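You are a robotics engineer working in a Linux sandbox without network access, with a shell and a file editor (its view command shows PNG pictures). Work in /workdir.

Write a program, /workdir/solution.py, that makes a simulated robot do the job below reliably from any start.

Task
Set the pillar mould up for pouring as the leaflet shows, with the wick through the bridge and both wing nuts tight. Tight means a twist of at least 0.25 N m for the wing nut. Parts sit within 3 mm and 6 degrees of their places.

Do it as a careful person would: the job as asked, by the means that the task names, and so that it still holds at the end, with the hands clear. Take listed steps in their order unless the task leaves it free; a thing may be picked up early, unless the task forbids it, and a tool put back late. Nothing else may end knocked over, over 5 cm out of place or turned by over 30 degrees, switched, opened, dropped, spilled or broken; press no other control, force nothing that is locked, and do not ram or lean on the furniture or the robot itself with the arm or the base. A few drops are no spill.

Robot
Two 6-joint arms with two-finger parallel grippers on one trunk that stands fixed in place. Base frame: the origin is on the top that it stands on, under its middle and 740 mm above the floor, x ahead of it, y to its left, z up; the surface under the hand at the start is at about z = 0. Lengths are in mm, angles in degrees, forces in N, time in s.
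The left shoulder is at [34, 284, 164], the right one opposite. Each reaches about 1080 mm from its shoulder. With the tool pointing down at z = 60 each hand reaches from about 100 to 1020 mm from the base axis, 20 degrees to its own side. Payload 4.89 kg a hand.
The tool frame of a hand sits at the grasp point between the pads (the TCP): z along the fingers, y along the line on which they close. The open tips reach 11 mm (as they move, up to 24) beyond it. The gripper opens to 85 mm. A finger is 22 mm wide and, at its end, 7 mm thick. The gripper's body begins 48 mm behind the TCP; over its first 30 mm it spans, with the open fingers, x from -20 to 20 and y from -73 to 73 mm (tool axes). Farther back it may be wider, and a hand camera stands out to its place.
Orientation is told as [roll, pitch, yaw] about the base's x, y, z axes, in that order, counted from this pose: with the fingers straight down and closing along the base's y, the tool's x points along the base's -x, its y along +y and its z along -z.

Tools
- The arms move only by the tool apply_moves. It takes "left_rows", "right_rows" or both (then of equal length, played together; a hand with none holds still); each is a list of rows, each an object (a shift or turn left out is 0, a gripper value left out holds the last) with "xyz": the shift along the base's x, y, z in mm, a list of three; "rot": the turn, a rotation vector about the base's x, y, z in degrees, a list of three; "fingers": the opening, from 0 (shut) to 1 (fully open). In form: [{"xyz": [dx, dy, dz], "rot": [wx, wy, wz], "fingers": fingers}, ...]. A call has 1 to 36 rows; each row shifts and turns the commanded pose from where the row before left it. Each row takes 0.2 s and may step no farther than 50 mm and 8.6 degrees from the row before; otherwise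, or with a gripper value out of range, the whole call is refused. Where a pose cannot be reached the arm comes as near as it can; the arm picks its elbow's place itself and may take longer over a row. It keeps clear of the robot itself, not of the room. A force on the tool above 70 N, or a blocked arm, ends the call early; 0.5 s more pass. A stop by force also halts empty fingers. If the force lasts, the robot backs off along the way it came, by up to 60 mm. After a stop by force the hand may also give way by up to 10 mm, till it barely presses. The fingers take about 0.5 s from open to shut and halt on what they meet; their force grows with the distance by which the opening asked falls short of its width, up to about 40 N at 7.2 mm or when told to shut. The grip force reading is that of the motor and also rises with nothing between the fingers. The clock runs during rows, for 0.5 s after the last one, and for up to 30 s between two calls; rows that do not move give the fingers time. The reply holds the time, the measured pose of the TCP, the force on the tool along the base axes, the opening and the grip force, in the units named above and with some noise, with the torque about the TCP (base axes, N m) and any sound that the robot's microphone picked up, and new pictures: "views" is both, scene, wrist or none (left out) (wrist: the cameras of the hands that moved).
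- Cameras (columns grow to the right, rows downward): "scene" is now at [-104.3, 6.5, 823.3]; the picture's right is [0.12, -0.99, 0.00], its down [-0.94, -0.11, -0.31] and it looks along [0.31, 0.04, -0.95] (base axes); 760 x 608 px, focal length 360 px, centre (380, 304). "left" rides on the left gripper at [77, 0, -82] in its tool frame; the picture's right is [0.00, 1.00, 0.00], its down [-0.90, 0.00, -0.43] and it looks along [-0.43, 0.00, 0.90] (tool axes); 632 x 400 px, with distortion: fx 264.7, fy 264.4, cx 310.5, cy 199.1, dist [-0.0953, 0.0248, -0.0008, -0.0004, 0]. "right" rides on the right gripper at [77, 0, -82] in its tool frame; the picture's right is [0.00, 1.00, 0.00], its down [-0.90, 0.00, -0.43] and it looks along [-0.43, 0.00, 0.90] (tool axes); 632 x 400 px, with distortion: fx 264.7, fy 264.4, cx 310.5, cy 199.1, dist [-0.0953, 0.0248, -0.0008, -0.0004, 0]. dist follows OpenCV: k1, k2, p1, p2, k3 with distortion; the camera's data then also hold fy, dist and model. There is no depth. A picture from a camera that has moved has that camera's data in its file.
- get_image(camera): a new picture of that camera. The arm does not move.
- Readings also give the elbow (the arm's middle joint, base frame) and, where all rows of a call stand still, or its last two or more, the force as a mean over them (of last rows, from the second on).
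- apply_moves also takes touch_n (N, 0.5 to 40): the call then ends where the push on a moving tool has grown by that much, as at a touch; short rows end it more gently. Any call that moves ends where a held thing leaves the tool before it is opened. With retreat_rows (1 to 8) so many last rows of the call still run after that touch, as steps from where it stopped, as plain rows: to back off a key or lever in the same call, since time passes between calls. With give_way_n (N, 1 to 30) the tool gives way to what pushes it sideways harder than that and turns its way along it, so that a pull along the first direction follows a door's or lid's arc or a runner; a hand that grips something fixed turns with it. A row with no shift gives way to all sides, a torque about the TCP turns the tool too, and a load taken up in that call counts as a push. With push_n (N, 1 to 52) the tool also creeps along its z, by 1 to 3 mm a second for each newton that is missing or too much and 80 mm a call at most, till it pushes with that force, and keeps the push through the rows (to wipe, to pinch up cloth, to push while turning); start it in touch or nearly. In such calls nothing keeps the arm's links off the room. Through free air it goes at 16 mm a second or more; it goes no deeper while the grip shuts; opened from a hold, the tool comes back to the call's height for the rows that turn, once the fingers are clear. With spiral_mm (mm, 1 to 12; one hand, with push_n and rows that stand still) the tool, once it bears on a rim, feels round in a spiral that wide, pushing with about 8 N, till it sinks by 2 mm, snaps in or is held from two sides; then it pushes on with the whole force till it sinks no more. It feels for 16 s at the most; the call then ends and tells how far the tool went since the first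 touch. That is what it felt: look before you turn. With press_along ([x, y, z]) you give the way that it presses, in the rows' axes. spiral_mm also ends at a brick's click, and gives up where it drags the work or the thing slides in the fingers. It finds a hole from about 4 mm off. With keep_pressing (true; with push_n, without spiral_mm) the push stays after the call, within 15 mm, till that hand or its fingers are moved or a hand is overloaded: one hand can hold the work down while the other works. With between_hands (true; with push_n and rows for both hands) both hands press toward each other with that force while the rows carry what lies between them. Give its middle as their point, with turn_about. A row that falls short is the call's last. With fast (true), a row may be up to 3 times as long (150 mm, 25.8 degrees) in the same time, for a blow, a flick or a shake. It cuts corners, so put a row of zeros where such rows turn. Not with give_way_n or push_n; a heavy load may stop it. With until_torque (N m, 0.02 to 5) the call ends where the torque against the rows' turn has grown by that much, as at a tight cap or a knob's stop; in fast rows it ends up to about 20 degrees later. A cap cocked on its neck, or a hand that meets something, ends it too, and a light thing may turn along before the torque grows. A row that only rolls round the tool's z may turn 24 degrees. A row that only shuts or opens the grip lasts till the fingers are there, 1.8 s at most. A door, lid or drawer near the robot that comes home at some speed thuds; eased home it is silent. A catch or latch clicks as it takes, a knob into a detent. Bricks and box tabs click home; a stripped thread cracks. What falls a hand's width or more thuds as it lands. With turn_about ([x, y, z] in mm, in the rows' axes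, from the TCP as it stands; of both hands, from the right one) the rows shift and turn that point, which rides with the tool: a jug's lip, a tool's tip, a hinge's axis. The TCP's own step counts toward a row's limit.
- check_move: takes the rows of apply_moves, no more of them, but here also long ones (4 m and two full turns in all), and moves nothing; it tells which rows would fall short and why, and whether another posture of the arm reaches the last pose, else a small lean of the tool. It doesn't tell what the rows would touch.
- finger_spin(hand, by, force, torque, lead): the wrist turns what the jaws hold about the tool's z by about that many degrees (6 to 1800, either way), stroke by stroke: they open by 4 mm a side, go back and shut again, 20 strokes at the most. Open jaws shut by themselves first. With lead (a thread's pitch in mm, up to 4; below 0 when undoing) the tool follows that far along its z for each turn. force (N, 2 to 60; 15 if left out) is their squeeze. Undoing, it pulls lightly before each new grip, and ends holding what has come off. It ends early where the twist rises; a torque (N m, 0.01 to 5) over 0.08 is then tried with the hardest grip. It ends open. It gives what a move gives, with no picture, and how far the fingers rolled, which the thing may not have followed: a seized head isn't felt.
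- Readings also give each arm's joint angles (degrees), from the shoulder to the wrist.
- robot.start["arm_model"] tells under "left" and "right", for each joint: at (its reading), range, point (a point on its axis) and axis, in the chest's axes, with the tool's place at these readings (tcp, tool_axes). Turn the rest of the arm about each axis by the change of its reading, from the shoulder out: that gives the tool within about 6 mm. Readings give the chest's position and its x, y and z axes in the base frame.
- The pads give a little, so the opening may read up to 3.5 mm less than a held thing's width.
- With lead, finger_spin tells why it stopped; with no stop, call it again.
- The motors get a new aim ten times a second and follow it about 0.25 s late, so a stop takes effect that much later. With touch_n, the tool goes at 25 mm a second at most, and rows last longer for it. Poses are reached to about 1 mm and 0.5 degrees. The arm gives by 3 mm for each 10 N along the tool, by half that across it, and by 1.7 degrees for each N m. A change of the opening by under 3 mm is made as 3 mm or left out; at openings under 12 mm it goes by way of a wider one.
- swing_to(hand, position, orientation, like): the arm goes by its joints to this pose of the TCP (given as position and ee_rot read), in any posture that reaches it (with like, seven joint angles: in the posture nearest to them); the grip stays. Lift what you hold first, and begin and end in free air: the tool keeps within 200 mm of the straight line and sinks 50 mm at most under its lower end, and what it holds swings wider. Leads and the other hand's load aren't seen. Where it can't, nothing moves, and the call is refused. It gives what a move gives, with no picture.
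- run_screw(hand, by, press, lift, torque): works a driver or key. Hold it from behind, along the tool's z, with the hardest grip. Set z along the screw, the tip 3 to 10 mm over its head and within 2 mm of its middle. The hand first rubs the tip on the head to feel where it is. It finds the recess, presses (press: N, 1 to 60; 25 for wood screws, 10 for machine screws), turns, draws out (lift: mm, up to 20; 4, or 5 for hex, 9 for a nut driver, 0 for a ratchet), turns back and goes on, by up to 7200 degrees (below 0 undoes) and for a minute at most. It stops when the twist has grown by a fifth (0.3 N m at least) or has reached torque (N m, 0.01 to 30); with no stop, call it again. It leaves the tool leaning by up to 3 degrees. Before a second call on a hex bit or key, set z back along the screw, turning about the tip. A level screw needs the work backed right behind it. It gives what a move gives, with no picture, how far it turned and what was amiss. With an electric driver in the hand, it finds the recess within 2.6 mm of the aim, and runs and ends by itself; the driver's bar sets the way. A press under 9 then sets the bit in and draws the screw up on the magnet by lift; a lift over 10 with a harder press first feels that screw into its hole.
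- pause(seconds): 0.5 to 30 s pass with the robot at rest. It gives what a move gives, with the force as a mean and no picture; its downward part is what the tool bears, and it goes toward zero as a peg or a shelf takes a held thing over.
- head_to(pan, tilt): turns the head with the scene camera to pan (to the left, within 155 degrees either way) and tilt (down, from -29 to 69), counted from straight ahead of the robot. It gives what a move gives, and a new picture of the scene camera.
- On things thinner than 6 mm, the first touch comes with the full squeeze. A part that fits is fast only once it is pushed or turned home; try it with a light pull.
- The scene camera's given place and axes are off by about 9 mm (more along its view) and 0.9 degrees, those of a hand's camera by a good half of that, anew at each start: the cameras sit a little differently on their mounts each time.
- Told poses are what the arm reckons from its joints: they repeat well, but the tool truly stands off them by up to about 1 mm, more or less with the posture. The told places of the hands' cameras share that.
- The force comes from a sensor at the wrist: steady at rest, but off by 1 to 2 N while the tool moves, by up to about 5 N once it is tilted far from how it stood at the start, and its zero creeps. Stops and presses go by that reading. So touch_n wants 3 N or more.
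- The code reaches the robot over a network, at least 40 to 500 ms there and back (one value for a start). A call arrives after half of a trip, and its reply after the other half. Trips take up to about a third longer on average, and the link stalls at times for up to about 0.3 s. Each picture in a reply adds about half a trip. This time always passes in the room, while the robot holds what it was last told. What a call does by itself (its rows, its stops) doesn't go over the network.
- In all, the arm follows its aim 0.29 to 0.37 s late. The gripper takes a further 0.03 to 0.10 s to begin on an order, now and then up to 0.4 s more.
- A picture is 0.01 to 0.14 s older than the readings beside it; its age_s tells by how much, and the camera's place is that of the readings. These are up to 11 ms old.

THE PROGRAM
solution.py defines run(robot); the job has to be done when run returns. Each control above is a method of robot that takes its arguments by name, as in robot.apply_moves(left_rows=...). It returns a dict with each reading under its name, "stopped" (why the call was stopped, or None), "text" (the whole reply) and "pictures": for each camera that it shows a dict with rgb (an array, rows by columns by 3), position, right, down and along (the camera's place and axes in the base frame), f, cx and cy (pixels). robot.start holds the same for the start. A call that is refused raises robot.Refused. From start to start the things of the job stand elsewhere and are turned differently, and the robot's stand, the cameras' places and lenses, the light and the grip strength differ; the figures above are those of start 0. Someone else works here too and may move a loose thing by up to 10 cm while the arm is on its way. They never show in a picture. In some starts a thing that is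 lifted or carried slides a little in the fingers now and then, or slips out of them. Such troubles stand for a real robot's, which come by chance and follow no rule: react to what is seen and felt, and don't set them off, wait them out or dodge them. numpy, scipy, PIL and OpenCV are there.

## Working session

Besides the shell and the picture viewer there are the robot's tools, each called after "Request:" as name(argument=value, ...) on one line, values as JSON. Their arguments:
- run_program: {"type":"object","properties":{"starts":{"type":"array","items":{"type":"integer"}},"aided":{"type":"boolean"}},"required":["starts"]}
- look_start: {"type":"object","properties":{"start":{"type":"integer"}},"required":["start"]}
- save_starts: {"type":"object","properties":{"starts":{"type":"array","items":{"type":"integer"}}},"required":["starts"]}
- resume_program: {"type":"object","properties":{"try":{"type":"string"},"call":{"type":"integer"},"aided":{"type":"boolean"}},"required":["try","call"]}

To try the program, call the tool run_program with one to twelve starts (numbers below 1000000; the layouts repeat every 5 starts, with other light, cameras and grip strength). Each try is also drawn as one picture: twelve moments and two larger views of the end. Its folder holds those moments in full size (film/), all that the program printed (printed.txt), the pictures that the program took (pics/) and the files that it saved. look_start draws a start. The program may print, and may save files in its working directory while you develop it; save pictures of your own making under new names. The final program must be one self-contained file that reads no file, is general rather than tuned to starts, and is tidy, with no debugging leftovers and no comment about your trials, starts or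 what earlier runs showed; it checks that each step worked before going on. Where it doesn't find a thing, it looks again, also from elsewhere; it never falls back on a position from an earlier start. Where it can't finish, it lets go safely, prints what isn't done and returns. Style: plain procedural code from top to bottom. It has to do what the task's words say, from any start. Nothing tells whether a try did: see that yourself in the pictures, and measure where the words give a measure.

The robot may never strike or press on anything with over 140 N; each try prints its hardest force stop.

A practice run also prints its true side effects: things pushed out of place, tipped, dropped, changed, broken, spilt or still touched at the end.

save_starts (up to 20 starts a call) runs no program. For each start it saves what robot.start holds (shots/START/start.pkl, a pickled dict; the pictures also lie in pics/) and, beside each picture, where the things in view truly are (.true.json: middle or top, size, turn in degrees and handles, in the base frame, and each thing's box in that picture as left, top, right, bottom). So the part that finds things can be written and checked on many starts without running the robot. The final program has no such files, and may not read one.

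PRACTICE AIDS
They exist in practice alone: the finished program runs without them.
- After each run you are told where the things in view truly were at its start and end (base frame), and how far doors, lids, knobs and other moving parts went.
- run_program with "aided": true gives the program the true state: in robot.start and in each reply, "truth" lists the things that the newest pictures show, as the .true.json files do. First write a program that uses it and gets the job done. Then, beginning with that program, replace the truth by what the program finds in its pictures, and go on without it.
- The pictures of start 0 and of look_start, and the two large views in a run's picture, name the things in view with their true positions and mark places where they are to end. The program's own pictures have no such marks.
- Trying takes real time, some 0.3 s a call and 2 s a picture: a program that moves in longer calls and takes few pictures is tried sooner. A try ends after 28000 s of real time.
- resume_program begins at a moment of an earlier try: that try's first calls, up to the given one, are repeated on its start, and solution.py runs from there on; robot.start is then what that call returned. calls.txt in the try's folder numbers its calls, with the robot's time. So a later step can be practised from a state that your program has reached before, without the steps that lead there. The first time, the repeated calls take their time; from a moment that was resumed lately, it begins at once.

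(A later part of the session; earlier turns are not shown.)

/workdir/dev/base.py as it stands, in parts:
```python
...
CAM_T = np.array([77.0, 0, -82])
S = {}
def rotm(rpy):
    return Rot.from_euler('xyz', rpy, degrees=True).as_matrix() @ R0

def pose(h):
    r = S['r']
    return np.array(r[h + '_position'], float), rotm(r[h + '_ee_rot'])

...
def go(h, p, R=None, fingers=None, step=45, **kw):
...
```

View /workdir/tmp/leafz.png

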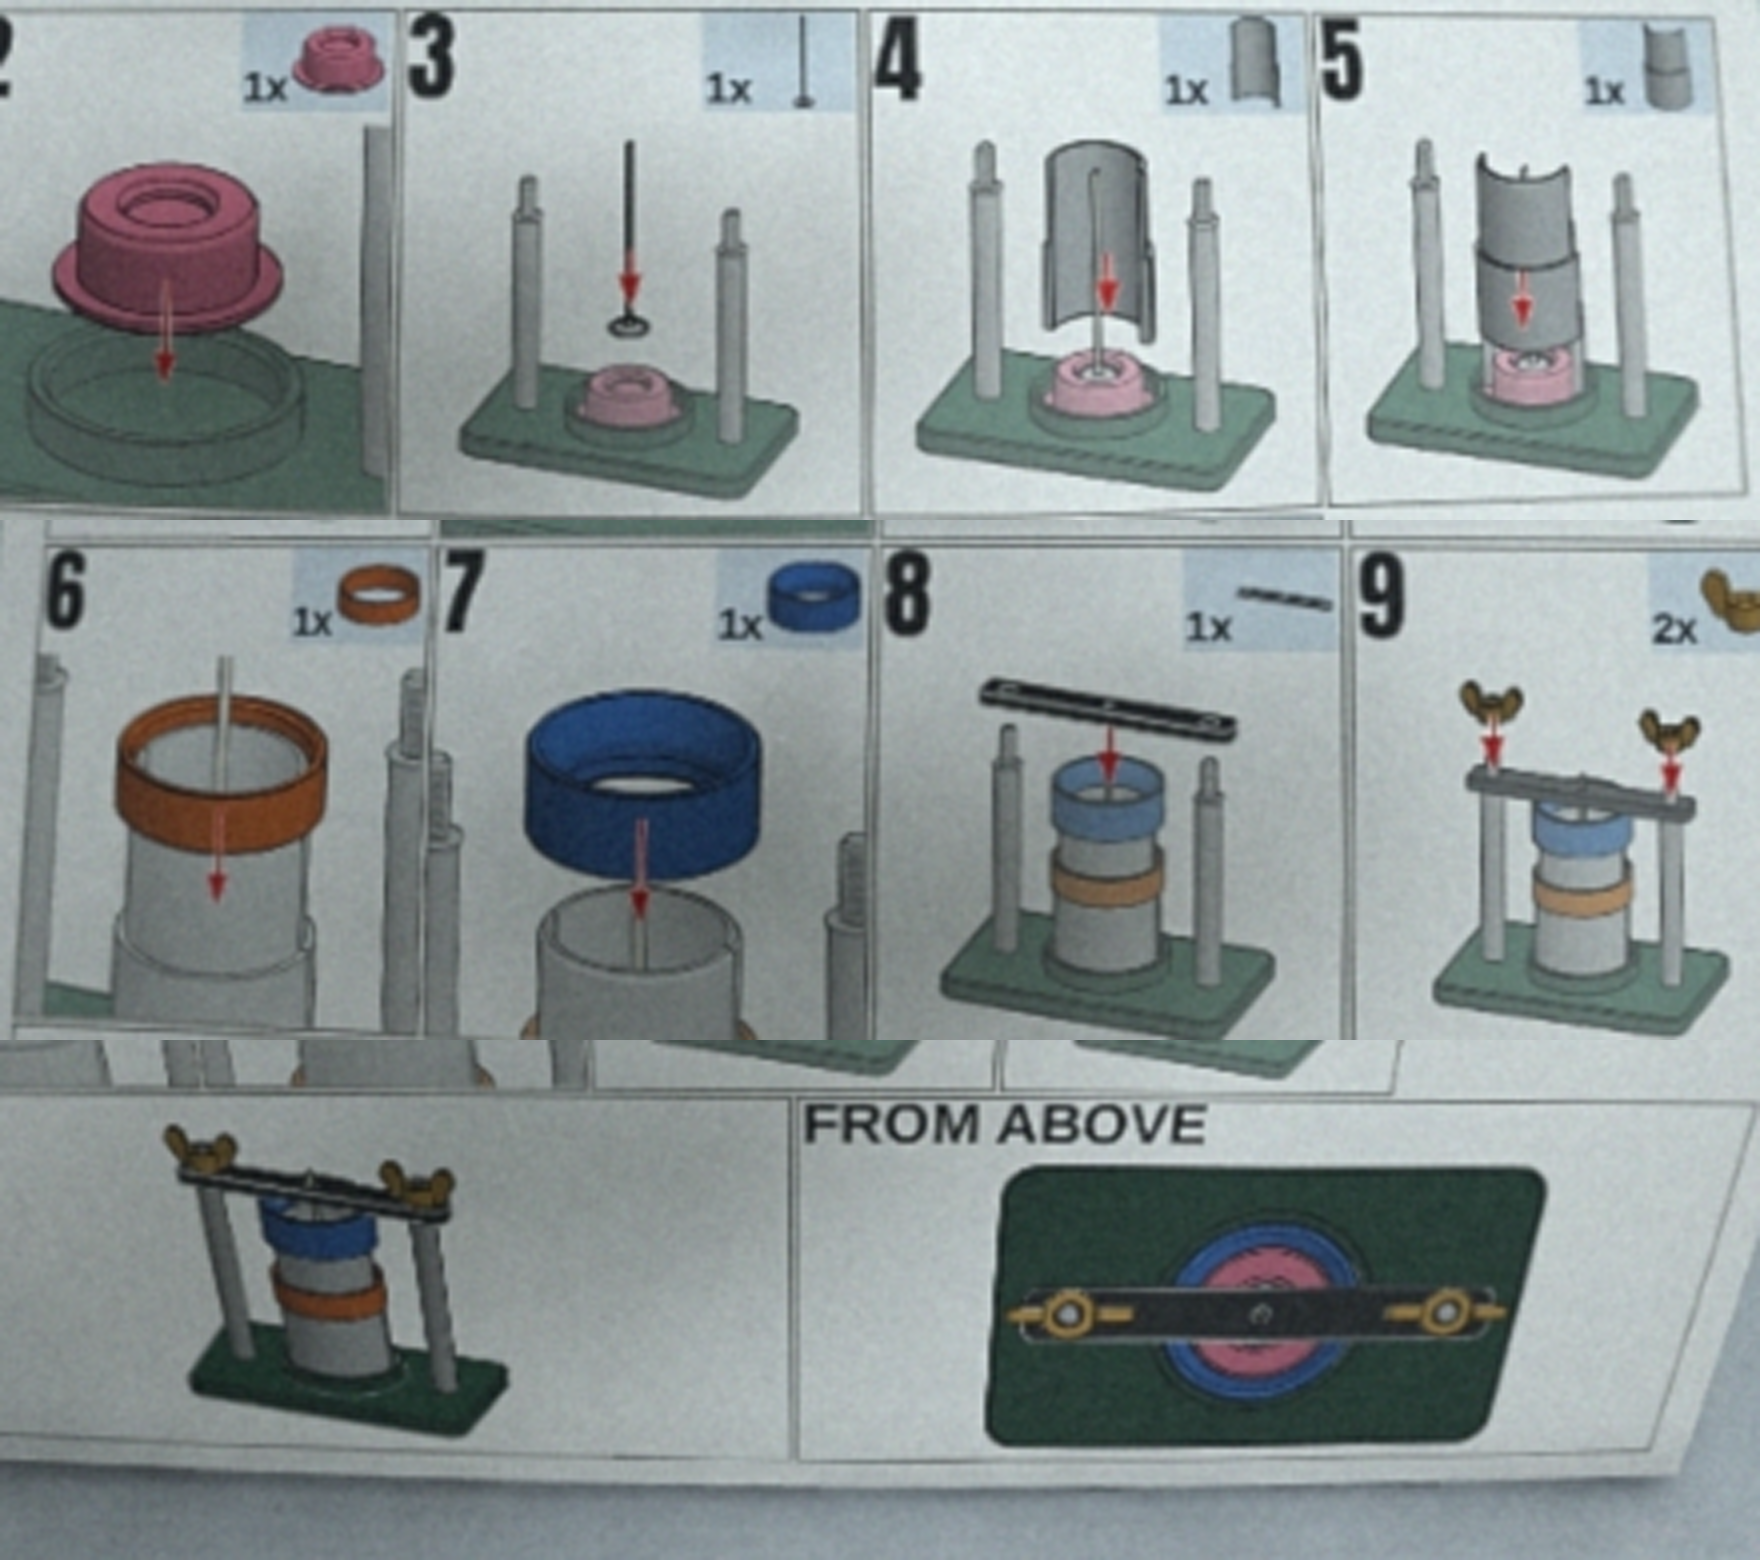

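View /workdir/tmp/parts.png

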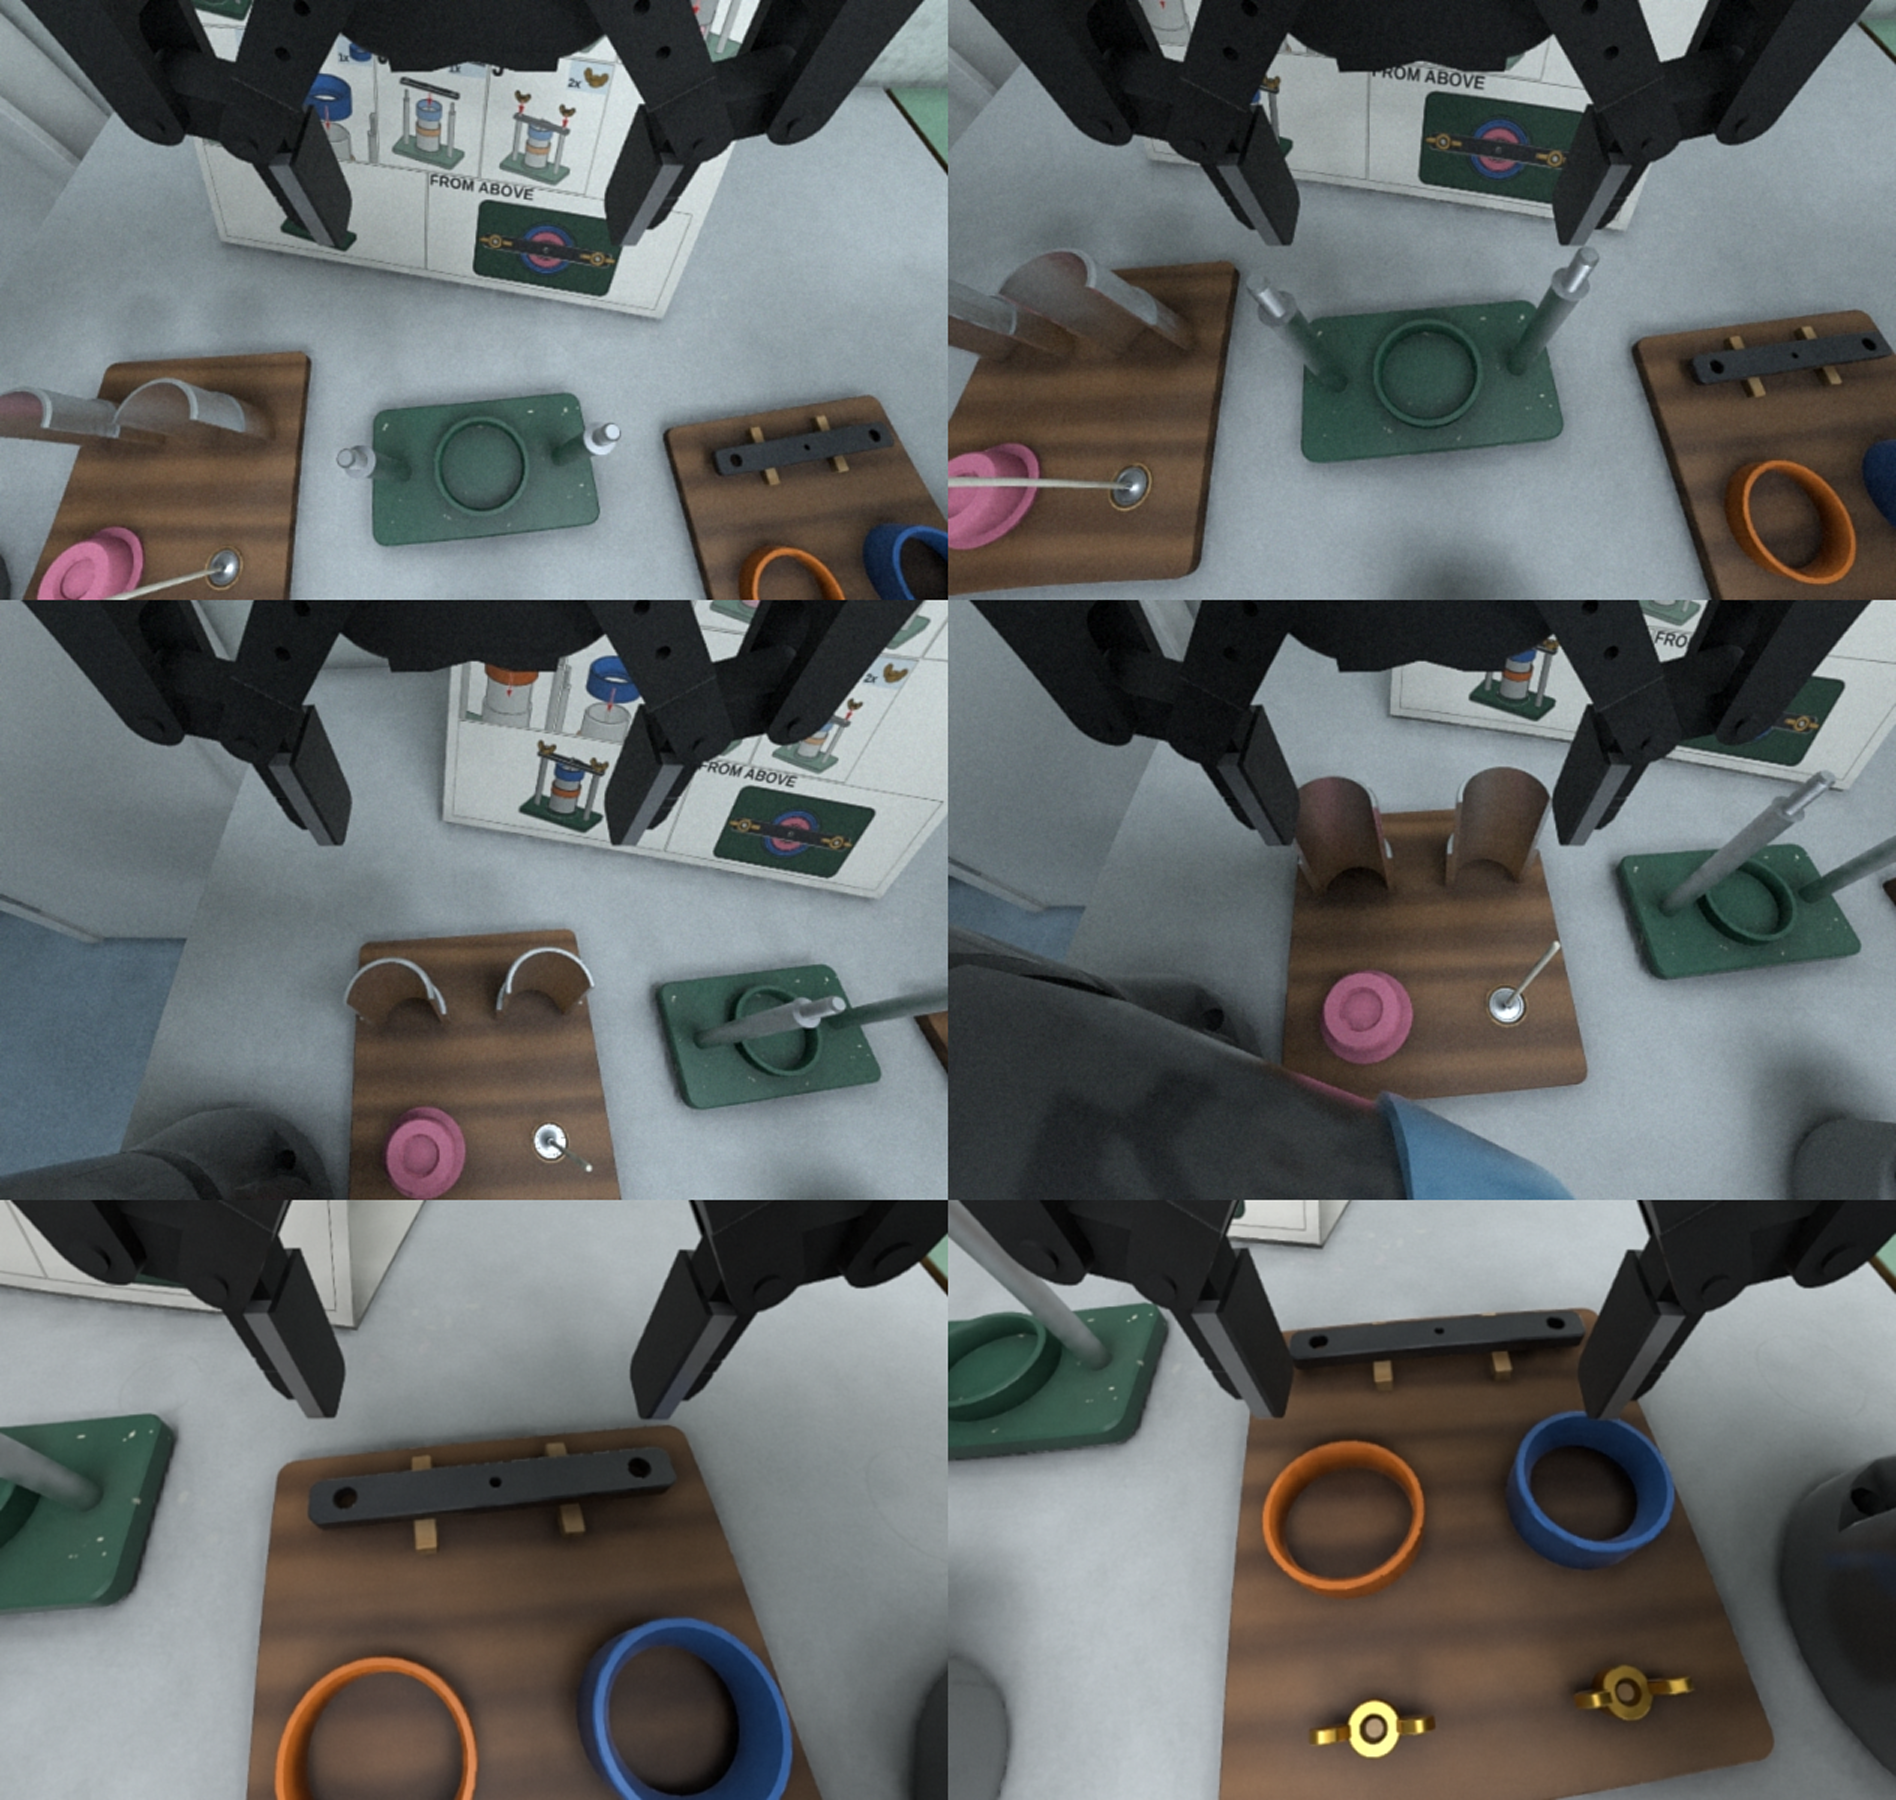

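View /workdir/runs/003_start0/film.png

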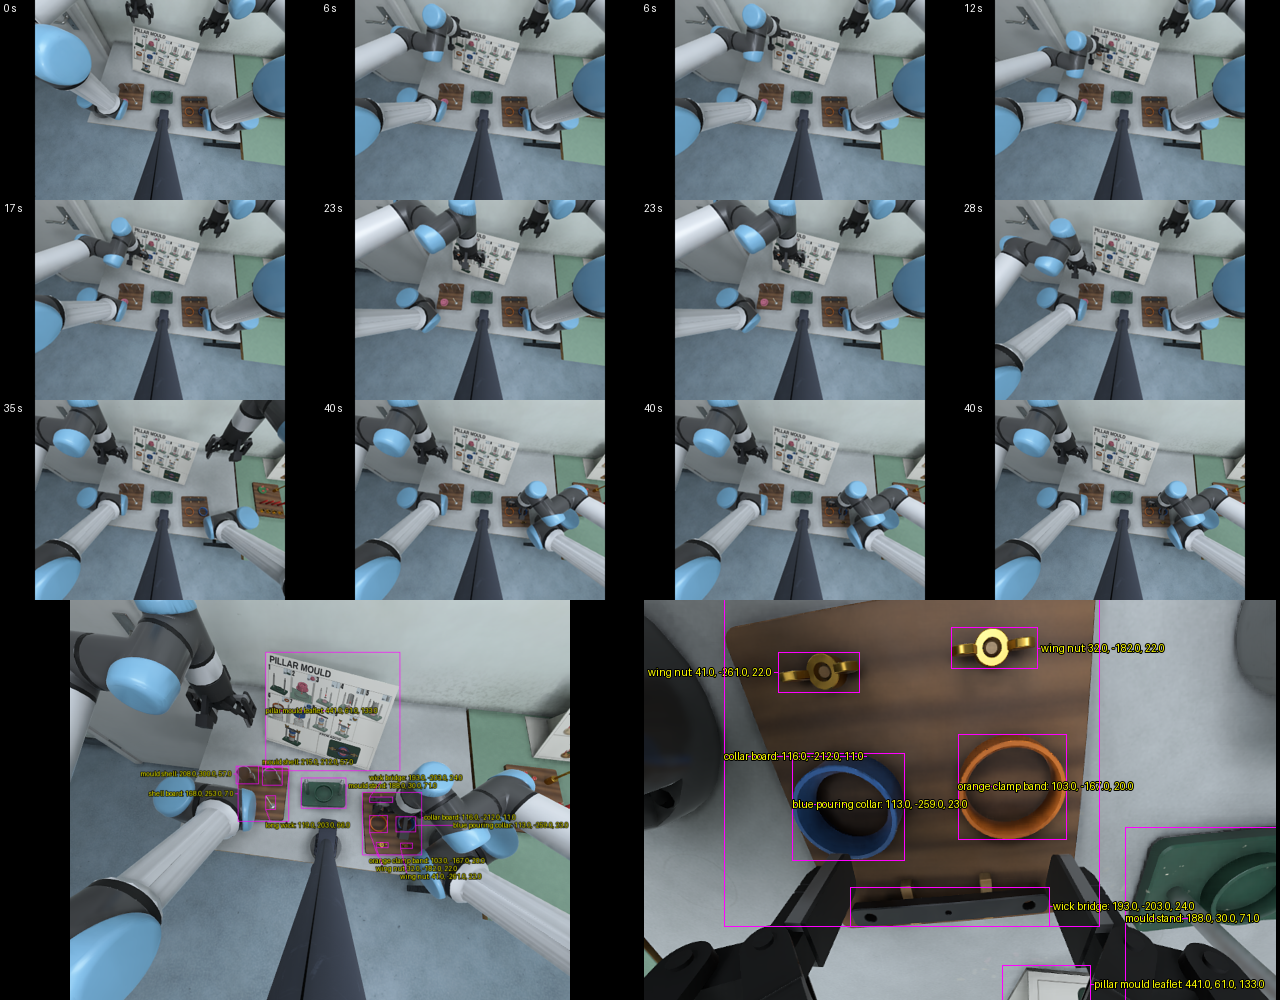

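```bash
cd /workdir; ls -la runs/003_start0/film; python3 -c "
import pickle
d=pickle.load(open('runs/003_start0/v1.pkl','rb'))
print(d['truth']); print({k:v for k,v in d['pic'].items() if k!='rgb'}); print(d['pose'])
import numpy as np
for s in range(20):
    d=pickle.load(open(f'shots/{s}/start.pkl','rb'))
    out=[]
    for h in ('left','right'):
        p=d['pictures'][h]
        out.append((np.round(p['position']-d[h+'_position'],1).tolist(),p['f'],p['cx'],p['cy'],p['rgb'].shape[:2],np.round(p['along'],3).tolist(),p['dist'][0]))
    print(s,out)
"
```

```text
total 2756
drwxr-xr-x 2 agent agent   4096 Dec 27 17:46 .
drwxr-xr-x 4 agent agent   4096 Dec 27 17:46 ..
-rw-r--r-- 1 agent agent 255325 Jan  1  1970 00_0s.png
-rw-r--r-- 1 agent agent 225816 Jan  1  1970 01_6s.png
-rw-r--r-- 1 agent agent 225816 Jan  1  1970 02_6s.png
-rw-r--r-- 1 agent agent 224205 Jan  1  1970 03_12s.png
-rw-r--r-- 1 agent agent 224717 Jan  1  1970 04_17s.png
-rw-r--r-- 1 agent agent 223455 Jan  1  1970 05_23s.png
-rw-r--r-- 1 agent agent 223455 Jan  1  1970 06_23s.png
-rw-r--r-- 1 agent agent 230840 Jan  1  1970 07_28s.png
-rw-r--r-- 1 agent agent 235702 Jan  1  1970 08_35s.png
-rw-r--r-- 1 agent agent 230025 Jan  1  1970 09_40s.png
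-rw-r--r-- 1 agent agent 230025 Jan  1  1970 10_40s.png
-rw-r--r-- 1 agent agent 255944 Jan  1  1970 11_40s.png
[{'name': 'mould stand', 'centre': [188.0, 30.0, 71.0], 'size': [156.0, 92.0, 142.0], 'yaw': -85.0, 'tilt': 0, 'foot_top_z': [0.0, 142.0]}, {'name': 'pink mould seal', 'centre': [113.0, 287.0, 23.0], 'size': [55.0, 55.0, 21.0], 'yaw': -86.0, 'tilt': 0, 'foot_top_z': [12.0, 33.0]}, {'name': 'long wick', 'centre': [119.0, 203.0, 66.0], 'size': [20.0, 20.0, 107.0], 'yaw': -86.0, 'tilt': 0, 'foot_top_z': [12.0, 119.0]}, {'name': 'mould shell', 'centre': [208.0, 300.0, 57.0], 'size': [55.0, 27.0, 90.0], 'yaw': -86.0, 'tilt': 0, 'foot_top_z': [12.0, 102.0]}, {'name': 'mould shell', 'centre': [215.0, 212.0, 57.0], 'size': [55.0, 27.0, 90.0], 'yaw': -86.0, 'tilt': 0, 'foot_top_z': [12.0, 102.0]}, {'name': 'orange clamp band', 'centre': [103.0, -167.0, 20.0], 'size': [58.0, 58.0, 16.0], 'yaw': -83.0, 'tilt': 0, 'foot_top_z': [12.0, 28.0]}, {'name': 'blue pouring collar', 'centre': [113.0, -259.0, 23.0], 'size': [58.0, 58.0, 22.0], 'yaw': -83.0, 'tilt': 0, 'foot_top_z': [12.0, 34.0]}, {'name': 'wick bridge', 'centre': [193.0, -203.0, 24.0], 'size': [140.0, 18.0, 8.0], 'yaw': -83.0, 'tilt': 0, 'foot_top_z': [20.0, 28.0]}, {'name': 'wing nut', 'centre': [32.0, -182.0, 22.0], 'size': [37.0, 16.0, 21.0], 'yaw': -83.0, 'tilt': 0, 'foot_top_z': [12.0, 33.0]}, {'name': 'wing nut', 'centre': [41.0, -261.0, 22.0], 'size': [37.0, 16.0, 21.0], 'yaw': -83.0, 'tilt': 0, 'foot_top_z': [12.0, 33.0]}, {'name': 'pillar mould leaflet', 'centre': [441.0, 61.0, 133.0], 'size': [420.0, 193.0, 265.0], 'yaw': -101.0, 'tilt': 0, 'foot_top_z': [0.0, 265.0]}, {'name': 'shell board', 'centre': [168.0, 253.0, 7.0], 'size': [176.0, 200.0, 14.0], 'yaw': -86.0, 'tilt': 0, 'foot_top_z': [0.0, 14.0]}, {'name':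 'collar board', 'centre': [116.0, -212.0, 11.0], 'size': [184.0, 216.0, 21.0], 'yaw': -83.0, 'tilt': 0, 'foot_top_z': [0.0, 21.0]}]
{'position': array([122.1,  30.1, 241.8]), 'right': array([-2.0e-04,  1.0e+00,  1.2e-03]), 'down': array([ 9.016e-01, -4.000e-04,  4.326e-01]), 'along': array([ 0.4326,  0.0011, -0.9016]), 'f': 264.7, 'cx': 310.5, 'cy': 199.1, 'fy': 264.4, 'dist': array([-0.0953,  0.0248, -0.0008, -0.0004,  0.    ]), 'model': 'radial', 'age_s': 0.106}
(array([200. ,  29.8, 160.6]), array([[-9.99993908e-01, -6.09233293e-06,  3.49064610e-03],
       [ 0.00000000e+00,  9.99998477e-01,  1.74532837e-03],
       [-3.49065142e-03,  1.74531773e-03, -9.99992385e-01]]))
0 [([-77.8, 0.3, 81.8], 264.7, 310.5, 199.1, (400, 632), [0.43, 0.0, -0.903], np.float64(-0.0953)), ([-76.2, -0.4, 81.5], 264.7, 310.5, 199.1, (400, 632), [0.43, 0.0, -0.903], np.float64(-0.0953))]
1 [([-77.4, 0.3, 81.9], 264.7, 310.5, 199.1, (400, 632), [0.43, 0.0, -0.903], np.float64(-0.0953)), ([-76.7, -0.6, 81.5], 264.7, 310.5, 199.1, (400, 632), [0.431, -0.0, -0.902], np.float64(-0.0953))]
2 [([-77.7, -0.2, 81.8], 264.7, 310.5, 199.1, (400, 632), [0.431, -0.0, -0.902], np.float64(-0.0953)), ([-76.1, 0.1, 81.6], 264.7, 310.5, 199.1, (400, 632), [0.43, 0.0, -0.903], np.float64(-0.0953))]
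3 [([-76.4, -0.6, 81.6], 264.7, 310.5, 199.1, (400, 632), [0.431, 0.001, -0.902], np.float64(-0.0953)), ([-77.3, 0.3, 81.7], 264.7, 310.5, 199.1, (400, 632), [0.429, 0.0, -0.903], np.float64(-0.0953))]
4 [([-76.6, -0.7, 82.0], 264.7, 310.5, 199.1, (400, 632), [0.43, -0.0, -0.903], np.float64(-0.0953)), ([-76.9, 0.5, 81.6], 264.7, 310.5, 199.1, (400, 632), [0.431, 0.001, -0.902], np.float64(-0.0953))]
5 [([-76.5, 0.6, 81.8], 264.7, 310.5, 199.1, (400, 632), [0.431, 0.001, -0.902], np.float64(-0.0953)), ([-77.5, -0.5, 81.6], 264.7, 310.5, 199.1, (400, 632), [0.431, 0.003, -0.902], np.float64(-0.0953))]
6 [([-77.4, 0.1, 82.1], 264.7, 310.5, 199.1, (400, 632), [0.431, -0.0, -0.902], np.float64(-0.0953)), ([-76.5, 0.1, 81.5], 264.7, 310.5, 199.1, (400, 632), [0.43, 0.001, -0.903], np.float64(-0.0953))]
7 [([-77.4, -0.4, 81.7], 264.7, 310.5, 199.1, (400, 632), [0.43, 0.0, -0.903], np.float64(-0.0953)), ([-76.4, 0.4, 81.5], 264.7, 310.5, 199.1, (400, 632), [0.43, 0.0, -0.903], np.float64(-0.0953))]
8 [([-77.0, 0.6, 81.8], 264.7, 310.5, 199.1, (400, 632), [0.431, -0.0, -0.902], np.float64(-0.0953)), ([-76.6, -0.4, 81.7], 264.7, 310.5, 199.1, (400, 632), [0.43, -0.0, -0.903], np.float64(-0.0953))]
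9 [([-76.5, 0.5, 81.7], 264.7, 310.5, 199.1, (400, 632), [0.43, 0.001, -0.903], np.float64(-0.0953)), ([-77.6, -0.2, 81.6], 264.7, 310.5, 199.1, (400, 632), [0.431, 0.0, -0.902], np.float64(-0.0953))]
10 [([-77.8, 0.4, 81.7], 264.7, 310.5, 199.1, (400, 632), [0.429, -0.001, -0.903], np.float64(-0.0953)), ([-76.5, -0.3, 81.6], 264.7, 310.5, 199.1, (400, 632), [0.429, -0.001, -0.903], np.float64(-0.0953))]
11 [([-77.2, -1.0, 81.8], 264.7, 310.5, 199.1, (400, 632), [0.43, -0.001, -0.903], np.float64(-0.0953)), ([-76.4, 0.2, 81.4], 264.7, 310.5, 199.1, (400, 632), [0.432, 0.0, -0.902], np.float64(-0.0953))]
12 [([-76.0, 0.1, 82.0], 264.7, 310.5, 199.1, (400, 632), [0.43, 0.0, -0.903], np.float64(-0.0953)), ([-77.5, -0.2, 81.5], 264.7, 310.5, 199.1, (400, 632), [0.431, -0.001, -0.902], np.float64(-0.0953))]
13 [([-76.5, -0.2, 81.7], 264.7, 310.5, 199.1, (400, 632), [0.431, -0.002, -0.903], np.float64(-0.0953)), ([-77.5, 0.1, 81.6], 264.7, 310.5, 199.1, (400, 632), [0.43, -0.002, -0.903], np.float64(-0.0953))]
14 [([-77.6, 0.9, 81.5], 264.7, 310.5, 199.1, (400, 632), [0.43, 0.002, -0.903], np.float64(-0.0953)), ([-76.7, -0.4, 81.5], 264.7, 310.5, 199.1, (400, 632), [0.431, 0.001, -0.902], np.float64(-0.0953))]
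15 [([-76.6, 0.7, 81.9], 264.7, 310.5, 199.1, (400, 632), [0.429, -0.002, -0.903], np.float64(-0.0953)), ([-77.3, -0.4, 81.9], 264.7, 310.5, 199.1, (400, 632), [0.429, 0.0, -0.903], np.float64(-0.0953))]
16 [([-77.7, 0.3, 81.7], 264.7, 310.5, 199.1, (400, 632), [0.433, -0.0, -0.902], np.float64(-0.0953)), ([-76.6, -0.5, 81.6], 264.7, 310.5, 199.1, (400, 632), [0.43, -0.0, -0.903], np.float64(-0.0953))]
17 [([-76.3, 0.0, 81.9], 264.7, 310.5, 199.1, (400, 632), [0.429, -0.0, -0.903], np.float64(-0.0953)), ([-77.1, 0.1, 81.8], 264.7, 310.5, 199.1, (400, 632), [0.431, -0.001, -0.902], np.float64(-0.0953))]
18 [([-76.9, 0.8, 81.9], 264.7, 310.5, 199.1, (400, 632), [0.43, -0.0, -0.903], np.float64(-0.0953)), ([-77.1, -0.4, 81.7], 264.7, 310.5, 199.1, (400, 632), [0.431, -0.001, -0.902], np.float64(-0.0953))]
19 [([-77.1, 0.5, 81.7], 264.7, 310.5, 199.1, (400, 632), [0.432, 0.001, -0.902], np.float64(-0.0953)), ([-76.7, -0.6, 81.8], 264.7, 310.5, 199.1, (400, 632), [0.431, -0.001, -0.902], np.float64(-0.0953))]
```

```bash
cd /workdir; python3 -c "
import pickle,numpy as np
from scipy.spatial.transform import Rotation as Rot
np.set_printoptions(precision=2,suppress=True)
for n in [f'leaf{k}' for k in range(9)]+['v0','v1','v2','v3','w0','w1','w2']:
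    d=pickle.load(open('runs/003_start0/'+n+'.pkl','rb'))
    p,R=d['pose']; c=d['pic']
    Rc=np.array([c['right'],c['down'],c['along']]).T
    N=np.array([[0,1,0],[-0.9026,0,-0.4305],[-0.4305,0,0.9026]]).T
    print(n,R.T@(c['position']-p), Rot.from_matrix(R.T@Rc@N.T).as_rotvec(degrees=True))
"
```

```text
leaf0 [ 77.15  -0.21 -81.89] [-0.03 -0.05  0.01]
leaf1 [ 77.26   0.28 -82.02] [ 0.03  0.03 -0.06]
leaf2 [ 77.17   0.11 -82.11] [ 0.09  0.01 -0.01]
leaf3 [ 77.1   -0.26 -82.09] [-0.1   0.06 -0.01]
leaf4 [ 77.3    0.15 -82.1 ] [ 0.15  0.03 -0.05]
leaf5 [ 77.23   0.14 -81.92] [ 0.01 -0.02  0.  ]
leaf6 [ 77.37  -0.75 -81.74] [-0.23  0.05  0.01]
leaf7 [ 77.57   0.31 -82.04] [ 0.16  0.05 -0.06]
leaf8 [ 77.3    0.39 -82.21] [ 0.19  0.01 -0.01]
v0 [ 77.7    0.23 -81.9 ] [ 0.17 -0.06  0.01]
v1 [ 77.62   0.44 -81.47] [ 0.03  0.07 -0.01]
v2 [ 77.56  -0.04 -81.74] [-0.08  0.01 -0.01]
v3 [ 77.17   0.1  -82.41] [-0.02  0.13 -0.02]
w0 [ 76.4   -0.24 -81.7 ] [-0.09  0.02 -0.04]
w1 [ 76.54  -0.44 -81.17] [-0.05 -0.02 -0.05]
w2 [ 75.97   0.2  -82.  ] [-0.01  0.26 -0.02]
```

```bash
cd /workdir; cat >> dev/base.py <<'EOF'

def still(h, n=2, **kw):
    S['r'] = S['robot'].apply_moves(**{h + '_rows': [{'xyz': [0, 0, 0]}] * n}, **kw)
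    return S['r']

def shot(h, name):
    r = still(h, 2, views='wrist')
    pic = r['pictures'][h]
    pickle.dump({'pic': pic, 'pose': pose(h), 'truth': r.get('truth'), 'w': r[h + '_gripper_width'], 'q': r[h + '_joint angles']}, open(name + '.pkl', 'wb'))
    return r

def view(h, target, dist, yaw, elev, name, off=10):
    R = rotm([0, -(64.5 - elev) - off, yaw])
    d = np.array([np.cos(np.radians(elev)) * np.cos(np.radians(yaw)), np.cos(np.radians(elev)) * np.sin(np.radians(yaw)), -np.sin(np.radians(elev))])
    tcp = np.array(target, float) - dist * d - R @ CAM_T
    go(h, tcp, R)
    shot(h, name)
EOF
cat dev/base.py > solution.py; cat >> solution.py <<'EOF'

def run(robot):
    S['robot'] = robot; S['r'] = robot.start
    p, _ = pose('left')
    go('left', [p[0], p[1], 400])
    go('left', [250, 150, 400])
    k = 0
    for yaw in (0, -45, -90, -135, -90, 0, 45, 90):
        R = rotm([0, 0, yaw])
        z = 175 if k != 4 else 260
        go('left', np.array([188, 30, z]) - R @ np.array([30, 0, 0]), R); shot('left', f'Ls{k}'); k += 1
    go('left', [220, 100, 260], rotm([0, 0, 0]))
    go('left', [220, 100, 260], rotm([0, 0, -45]))
    view('left', [188, 30, 90], 230, -45, 50, 'Lt0')
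    view('left', [188, 30, 90], 230, -110, 45, 'Lt1')
    go('left', [220, 200, 260], rotm([0, 0, 0]))
    for i, (x, y, z, yaw) in enumerate([(240, 212, 130, 0), (260, 212, 130, 0), (200, 212, 135, 0), (240, 250, 135, 45), (215, 250, 135, 90), (190, 230, 140, 135)]):
        go('left', [x, y, z], rotm([0, 0, yaw])); shot('left', f'Lh{i}')
    go('left', [200, 250, 160], rotm([0, 0, 90]))
    view('left', [113, 287, 25], 200, 130, 55, 'Le0')
    go('left', [200, 250, 200], rotm([0, 0, 90]))
    go('left', [160, 260, 140], rotm([0, 0, 0])); shot('left', 'Le1')
    go('left', [140, 290, 140], rotm([0, 0, 0]))
    go('left', [140, 290, 70], rotm([0, 0, 0])); shot('left', 'Le2')
    go('left', [140, 290, 140], rotm([0, 0, 0]))
    go('left', [250, 280, 300])
    p, _ = pose('right')
    go('right', [p[0], p[1], 400])
    go('right', [250, -200, 400])
    k = 0
    for yaw in (0, 45, 90, 135, 45, -45):
        R = rotm([0, 0, yaw])
        z = 175 if k != 4 else 260
        go('right', np.array([188, 30, z]) - R @ np.array([30, 0, 0]), R); shot('right', f'Rs{k}'); k += 1
    go('right', [200, -200, 200], rotm([0, 0, 0]))
    for i, (x, y, z, yaw) in enumerate([(240, -203, 60, 0), (190, -203, 60, 0), (150, -167, 60, 0), (103, -167, 60, 0), (160, -259, 60, 0), (113, -259, 60, 0), (70, -200, 60, 0), (70, -200, 60, -45), (70, -200, 60, -90)]):
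        go('right', [x, y, z], rotm([0, 0, yaw])); shot('right', f'Rb{i}')
    go('right', [150, -200, 150], rotm([0, 0, -90]))
    view('right', [35, -220, 20], 170, -135, 45, 'Rn0')
    view('right', [35, -220, 20], 170, -170, 35, 'Rn1')
    go('right', [200, -200, 200], rotm([0, 0, -90]))
EOF
```

```text
(no output)
```

Request:
run_program(starts=[0])

```text
start 0: the program ran to its end; ended at 142 s after 87 calls; force stops 0; side effects: none; picture: runs/004_start0/film.png
truly, at the start (base frame, mm): mould stand middle [188.0, 30.0, 71.0], turned -85.0 degrees; pink mould seal middle [113.0, 287.0, 23.0], turned -86.0 degrees; long wick middle [119.0, 203.0, 66.0], turned -86.0 degrees; mould shell middle [208.0, 300.0, 57.0], turned -86.0 degrees; mould shell middle [215.0, 212.0, 57.0], turned -86.0 degrees; orange clamp band middle [103.0, -167.0, 20.0], turned -83.0 degrees; blue pouring collar middle [113.0, -259.0, 23.0], turned -83.0 degrees; wick bridge middle [193.0, -203.0, 24.0], turned -83.0 degrees; wing nut middle [32.0, -182.0, 22.0], turned -83.0 degrees; wing nut middle [41.0, -261.0, 22.0], turned -83.0 degrees; pillar mould leaflet middle [441.0, 61.0, 133.0], turned -101.0 degrees
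truly, at the end (base frame, mm): mould stand middle [188.0, 30.0, 71.0], turned -85.0 degrees; pink mould seal middle [113.0, 287.0, 23.0], turned -86.0 degrees; long wick middle [119.0, 203.0, 66.0], turned -86.0 degrees; mould shell middle [208.0, 300.0, 57.0], turned -86.0 degrees; mould shell middle [215.0, 212.0, 57.0], turned -86.0 degrees; orange clamp band middle [103.0, -167.0, 20.0], turned -83.0 degrees; blue pouring collar middle [113.0, -259.0, 23.0], turned -83.0 degrees; wick bridge middle [193.0, -203.0, 24.0], turned -83.0 degrees; wing nut middle [32.0, -182.0, 22.0], turned -83.0 degrees; wing nut middle [41.0, -261.0, 22.0], turned -83.0 degrees; collar board middle [116.0, -212.0, 11.0], turned -83.0 degrees; shell board middle [168.0, 253.0, 7.0], turned -86.0 degrees; pillar mould leaflet middle [441.0, 61.0, 133.0], turned -101.0 degrees
.3 None t 78.9
left go [250 280 300] -> [249.2, 280.9, 300.3] [-0.1, 0.0, 8.2] F [0.1, 0.2, -0.8] w 85.3 None t 80.6
right go [ 519.9 -210.3  400. ] -> [519.5, -210.5, 399.3] [0.0, -0.1, 0.0] F [0.0, -0.1, -0.2] w 85.3 None t 82.0
right go [ 250 -200  400] -> [250.7, -199.7, 400.4] [0.0, 0.0, 0.0] F [0.2, 0.0, 0.1] w 85.3 None t 84.8
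right go [218.  30. 175.] -> [218.2, 29.9, 175.4] [-0.3, 0.0, 0.0] F [0.7, 0.2, 0.4] w 85.3 None t 87.2
right go [209.2  51.2 175. ] -> [208.7, 51.4, 174.9] [-0.2, 0.1, 44.8] F [0.4, 0.1, 0.1] w 85.3 None t 91.3
right go [188.  60. 175.] -> [188.6, 59.6, 174.8] [0.2, -0.1, 90.2] F [0.2, -0.1, 0.3] w 85.3 None t 94.5
right go [166.8  51.2 175. ] -> [166.0, 51.4, 174.4] [0.1, -0.2, 135.3] F [0.5, 0.1, 0.3] w 85.3 None t 97.7
right go [209.2  51.2 260. ] -> [209.1, 51.4, 259.8] [-0.1, 0.1, 44.7] F [-0.3, 0.0, 0.1] w 85.3 None t 102.2
right go [209.2   8.8 175. ] -> [209.7, 8.2, 174.7] [0.0, -0.1, -44.9] F [-0.1, 0.3, 0.5] w 85.3 None t 106.6
right go [ 200 -200  200] -> [199.9, -200.0, 199.9] [0.1, 0.2, -0.3] F [0.2, 0.1, 0.1] w 85.3 None t 109.8
right go [ 240 -203   60] -> [239.1, -203.5, 60.5] [-0.3, 0.4, 0.2] F [0.4, -0.1, 0.7] w 85.3 None t 111.4
right go [ 190 -203   60] -> [190.9, -202.7, 59.4] [-0.2, 0.0, 0.1] F [0.6, 0.2, 0.3] w 85.3 None t 113.8
right go [ 150 -167   60] -> [149.6, -167.2, 60.5] [0.3, -0.4, 0.1] F [0.3, -0.1, 0.0] w 85.3 None t 116.2
right go [ 103 -167   60] -> [102.3, -166.8, 60.2] [-0.4, 0.0, 0.1] F [0.1, 0.1, 0.3] w 85.3 None t 118.7
right go [ 160 -259   60] -> [133.3, -215.1, 59.6] [-0.2, 0.2, 0.1] F [0.4, 0.3, 0.2] w 85.3 None t 121.1
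right go [ 113 -259   60] -> [133.4, -215.1, 59.6] [-0.3, 0.1, 0.1] F [0.1, 0.3, 0.0] w 85.3 None t 123.3
right go [  70 -200   60] -> [128.9, -214.8, 59.8] [-0.3, 0.1, 0.1] F [0.5, 0.1, 0.2] w 85.3 None t 125.5
right go [  70 -200   60] -> [128.9, -214.8, 59.8] [-0.3, 0.1, 0.1] F [0.7, 0.3, -0.1] w 85.3 None t 127.8
right go [  70 -200   60] -> [128.9, -214.8, 59.8] [-0.3, 0.1, 0.1] F [0.5, 0.2, 0.2] w 85.3 None t 130.0
right go [ 150 -200  150] -> [150.4, -200.6, 149.2] [0.5, 0.0, -90.5] F [0.2, 0.0, -0.2] w 85.3 None t 134.4
right go [  44.1 -210.9  106.8] -> [63.5, -209.9, 115.1] [-2.5, -24.4, -125.9] F [0.6, 0.9, 0.6] w 85.3 None t 136.4
right go [  62.3 -215.2  103.2] -> [65.1, -210.3, 113.8] [-2.6, -25.1, -126.8] F [-0.1, 1.0, 0.8] w 85.3 None t 138.6
right go [ 200 -200  200] -> [199.9, -200.9, 200.8] [0.0, 0.1, -90.1] F [0.0, 0.3, -0.2] w 85.3 None t 142.1
```

```bash
cd /workdir; head -26 runs/004_start0/printed.txt | cut -c1-120; cat > dev/mont.py <<'EOF'
import sys,cv2,numpy as np,pickle
def L(path):
    if path.endswith('.png'): im=cv2.imread(path)
    else: im=pickle.load(open(path,'rb'))['pic']['rgb'][:,:,::-1]
    return cv2.rotate(np.ascontiguousarray(im),cv2.ROTATE_180) if im.shape[0]==400 else cv2.resize(im,(632,400))
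def mont(paths,out,cols=3,s=1.0):
    ims=[]
    for p in paths:
        im=L(p).copy(); cv2.putText(im,p.split('/')[-1][:-4],(5,20),0,0.7,(0,255,255),2); ims.append(im)
    while len(ims)%cols: ims.append(ims[0]*0)
    m=np.vstack([np.hstack(ims[i:i+cols]) for i in range(0,len(ims),cols)])
    cv2.imwrite(out,cv2.resize(m,None,fx=s,fy=s,interpolation=cv2.INTER_CUBIC if s>1 else cv2.INTER_AREA))
if __name__=='__main__':
    D=sys.argv[1]; cols=int(sys.argv[2]); s=float(sys.argv[3])
    mont([D+'/'+n+('' if n.endswith('.png') else '.pkl') for n in sys.argv[4:]],'tmp/m.png',cols,s)
EOF
python3 dev/mont.py runs/004_start0 3 1 Ls0 Ls1 Ls2 Lt0 Lt1 Lh0 Lh1 Lh2 Lh3 Lh4 Lh5 Le0
```

```text
left go [526.1 195.3 400. ] -> [525.7, 195.3, 399.7] [0.0, -0.1, 0.0] F [-0.2, 0.2, -0.5] w 85.3 None t 1.4
left go [250 150 400] -> [250.0, 150.2, 399.7] [0.0, -0.2, 0.0] F [0.0, 0.5, -0.4] w 85.3 None t 3.6
left go [218.  30. 175.] -> [218.1, 30.0, 175.4] [0.2, 0.1, 0.0] F [0.0, -0.2, 0.0] w 85.3 None t 5.6
left go [209.2   8.8 175. ] -> [209.1, 7.9, 175.1] [0.2, 0.1, -44.9] F [-0.3, 0.6, 0.2] w 85.3 None t 8.8
left go [188.   0. 175.] -> [188.4, 0.3, 174.9] [0.0, 0.3, -90.3] F [-0.2, 0.3, -0.5] w 85.3 None t 12.0
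left go [166.8   8.8 175. ] -> [166.3, 9.2, 174.9] [-0.2, 0.1, -135.1] F [0.4, 0.1, -0.1] w 85.3 None t 15.3
left go [188.   0. 260.] -> [188.3, 0.3, 260.2] [0.2, -0.3, -90.4] F [-0.8, 0.0, -0.6] w 85.3 None t 18.5
left go [218.  30. 175.] -> [218.4, 29.5, 175.5] [0.0, 0.3, 0.4] F [-0.7, 0.6, 0.4] w 85.3 None t 22.9
left go [209.2  51.2 175. ] -> [209.5, 51.6, 174.1] [-0.2, -0.1, 45.0] F [-0.9, -0.2, -0.3] w 85.3 None t 26.1
left go [188.  60. 175.] -> [187.9, 60.0, 175.5] [-0.3, 0.0, 90.2] F [-0.1, 0.2, -0.3] w 85.3 None t 29.3
left go [220 100 260] -> [219.8, 99.9, 259.6] [0.0, 0.0, 0.0] F [-0.1, -0.1, -0.7] w 85.3 None t 33.8
left go [220 100 260] -> [220.0, 99.7, 260.4] [0.3, 0.0, -44.7] F [-0.3, 0.1, -0.4] w 85.3 None t 35.7
left go [157.1  60.9 223.5] -> [157.4, 60.7, 223.1] [0.0, -24.4, -44.9] F [0.0, 0.4, 0.1] w 85.3 None t 37.3
left go [206.9  81.9 219.2] -> [206.6, 81.1, 220.2] [0.2, -29.4, -110.3] F [-0.3, -0.2, 0.1] w 85.3 None t 41.1
left go [220 200 260] -> [220.3, 200.4, 260.6] [0.2, -0.2, -0.1] F [-0.6, 0.2, -0.5] w 85.3 None t 46.1
left go [240 212 130] -> [240.4, 211.2, 130.0] [-0.2, 0.4, -0.1] F [-0.4, 0.0, 0.5] w 85.3 None t 47.5
left go [260 212 130] -> [259.8, 212.2, 129.7] [-0.2, -0.2, 0.4] F [-0.5, -0.2, 0.1] w 85.3 None t 49.7
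left go [200 212 135] -> [200.0, 212.8, 135.0] [0.3, 0.1, -0.1] F [0.2, 1.0, -0.3] w 85.3 None t 52.1
left go [240 250 135] -> [239.8, 249.5, 135.2] [-0.1, 0.2, 44.8] F [-0.7, 0.5, -0.5] w 85.3 None t 55.4
left go [215 250 135] -> [215.2, 249.7, 135.1] [-0.1, -0.3, 90.3] F [-0.6, 0.1, 0.2] w 85.3 None t 58.6
left go [190 230 140] -> [190.5, 230.0, 139.5] [-0.1, 0.1, 134.9] F [-0.3, -0.1, -0.1] w 85.3 None t 61.8
left go [200 250 160] -> [199.4, 249.6, 160.3] [0.0, 0.4, 90.0] F [0.0, 0.2, -0.6] w 85.3 None t 65.0
left go [122.5 275.7 137.2] -> [122.9, 275.8, 137.8] [-0.2, -19.7, 130.2] F [-0.3, 0.9, -0.4] w 85.3 None t 67.0
left go [200 250 200] -> [199.5, 250.0, 200.3] [-0.1, 0.1, 89.9] F [-0.4, 0.2, -0.4] w 85.3 None t 70.3
left go [160 260 140] -> [163.9, 258.4, 145.3] [0.0, 0.0, 8.1] F [-0.3, 0.6, 0.3] w 85.3 None t 73.4
left go [140 290 140] -> [163.9, 258.4, 145.3] [0.0, 0.0, 8.2] F [-0.3, 0.6, 0.0] w 85.3 None t 75.7
```

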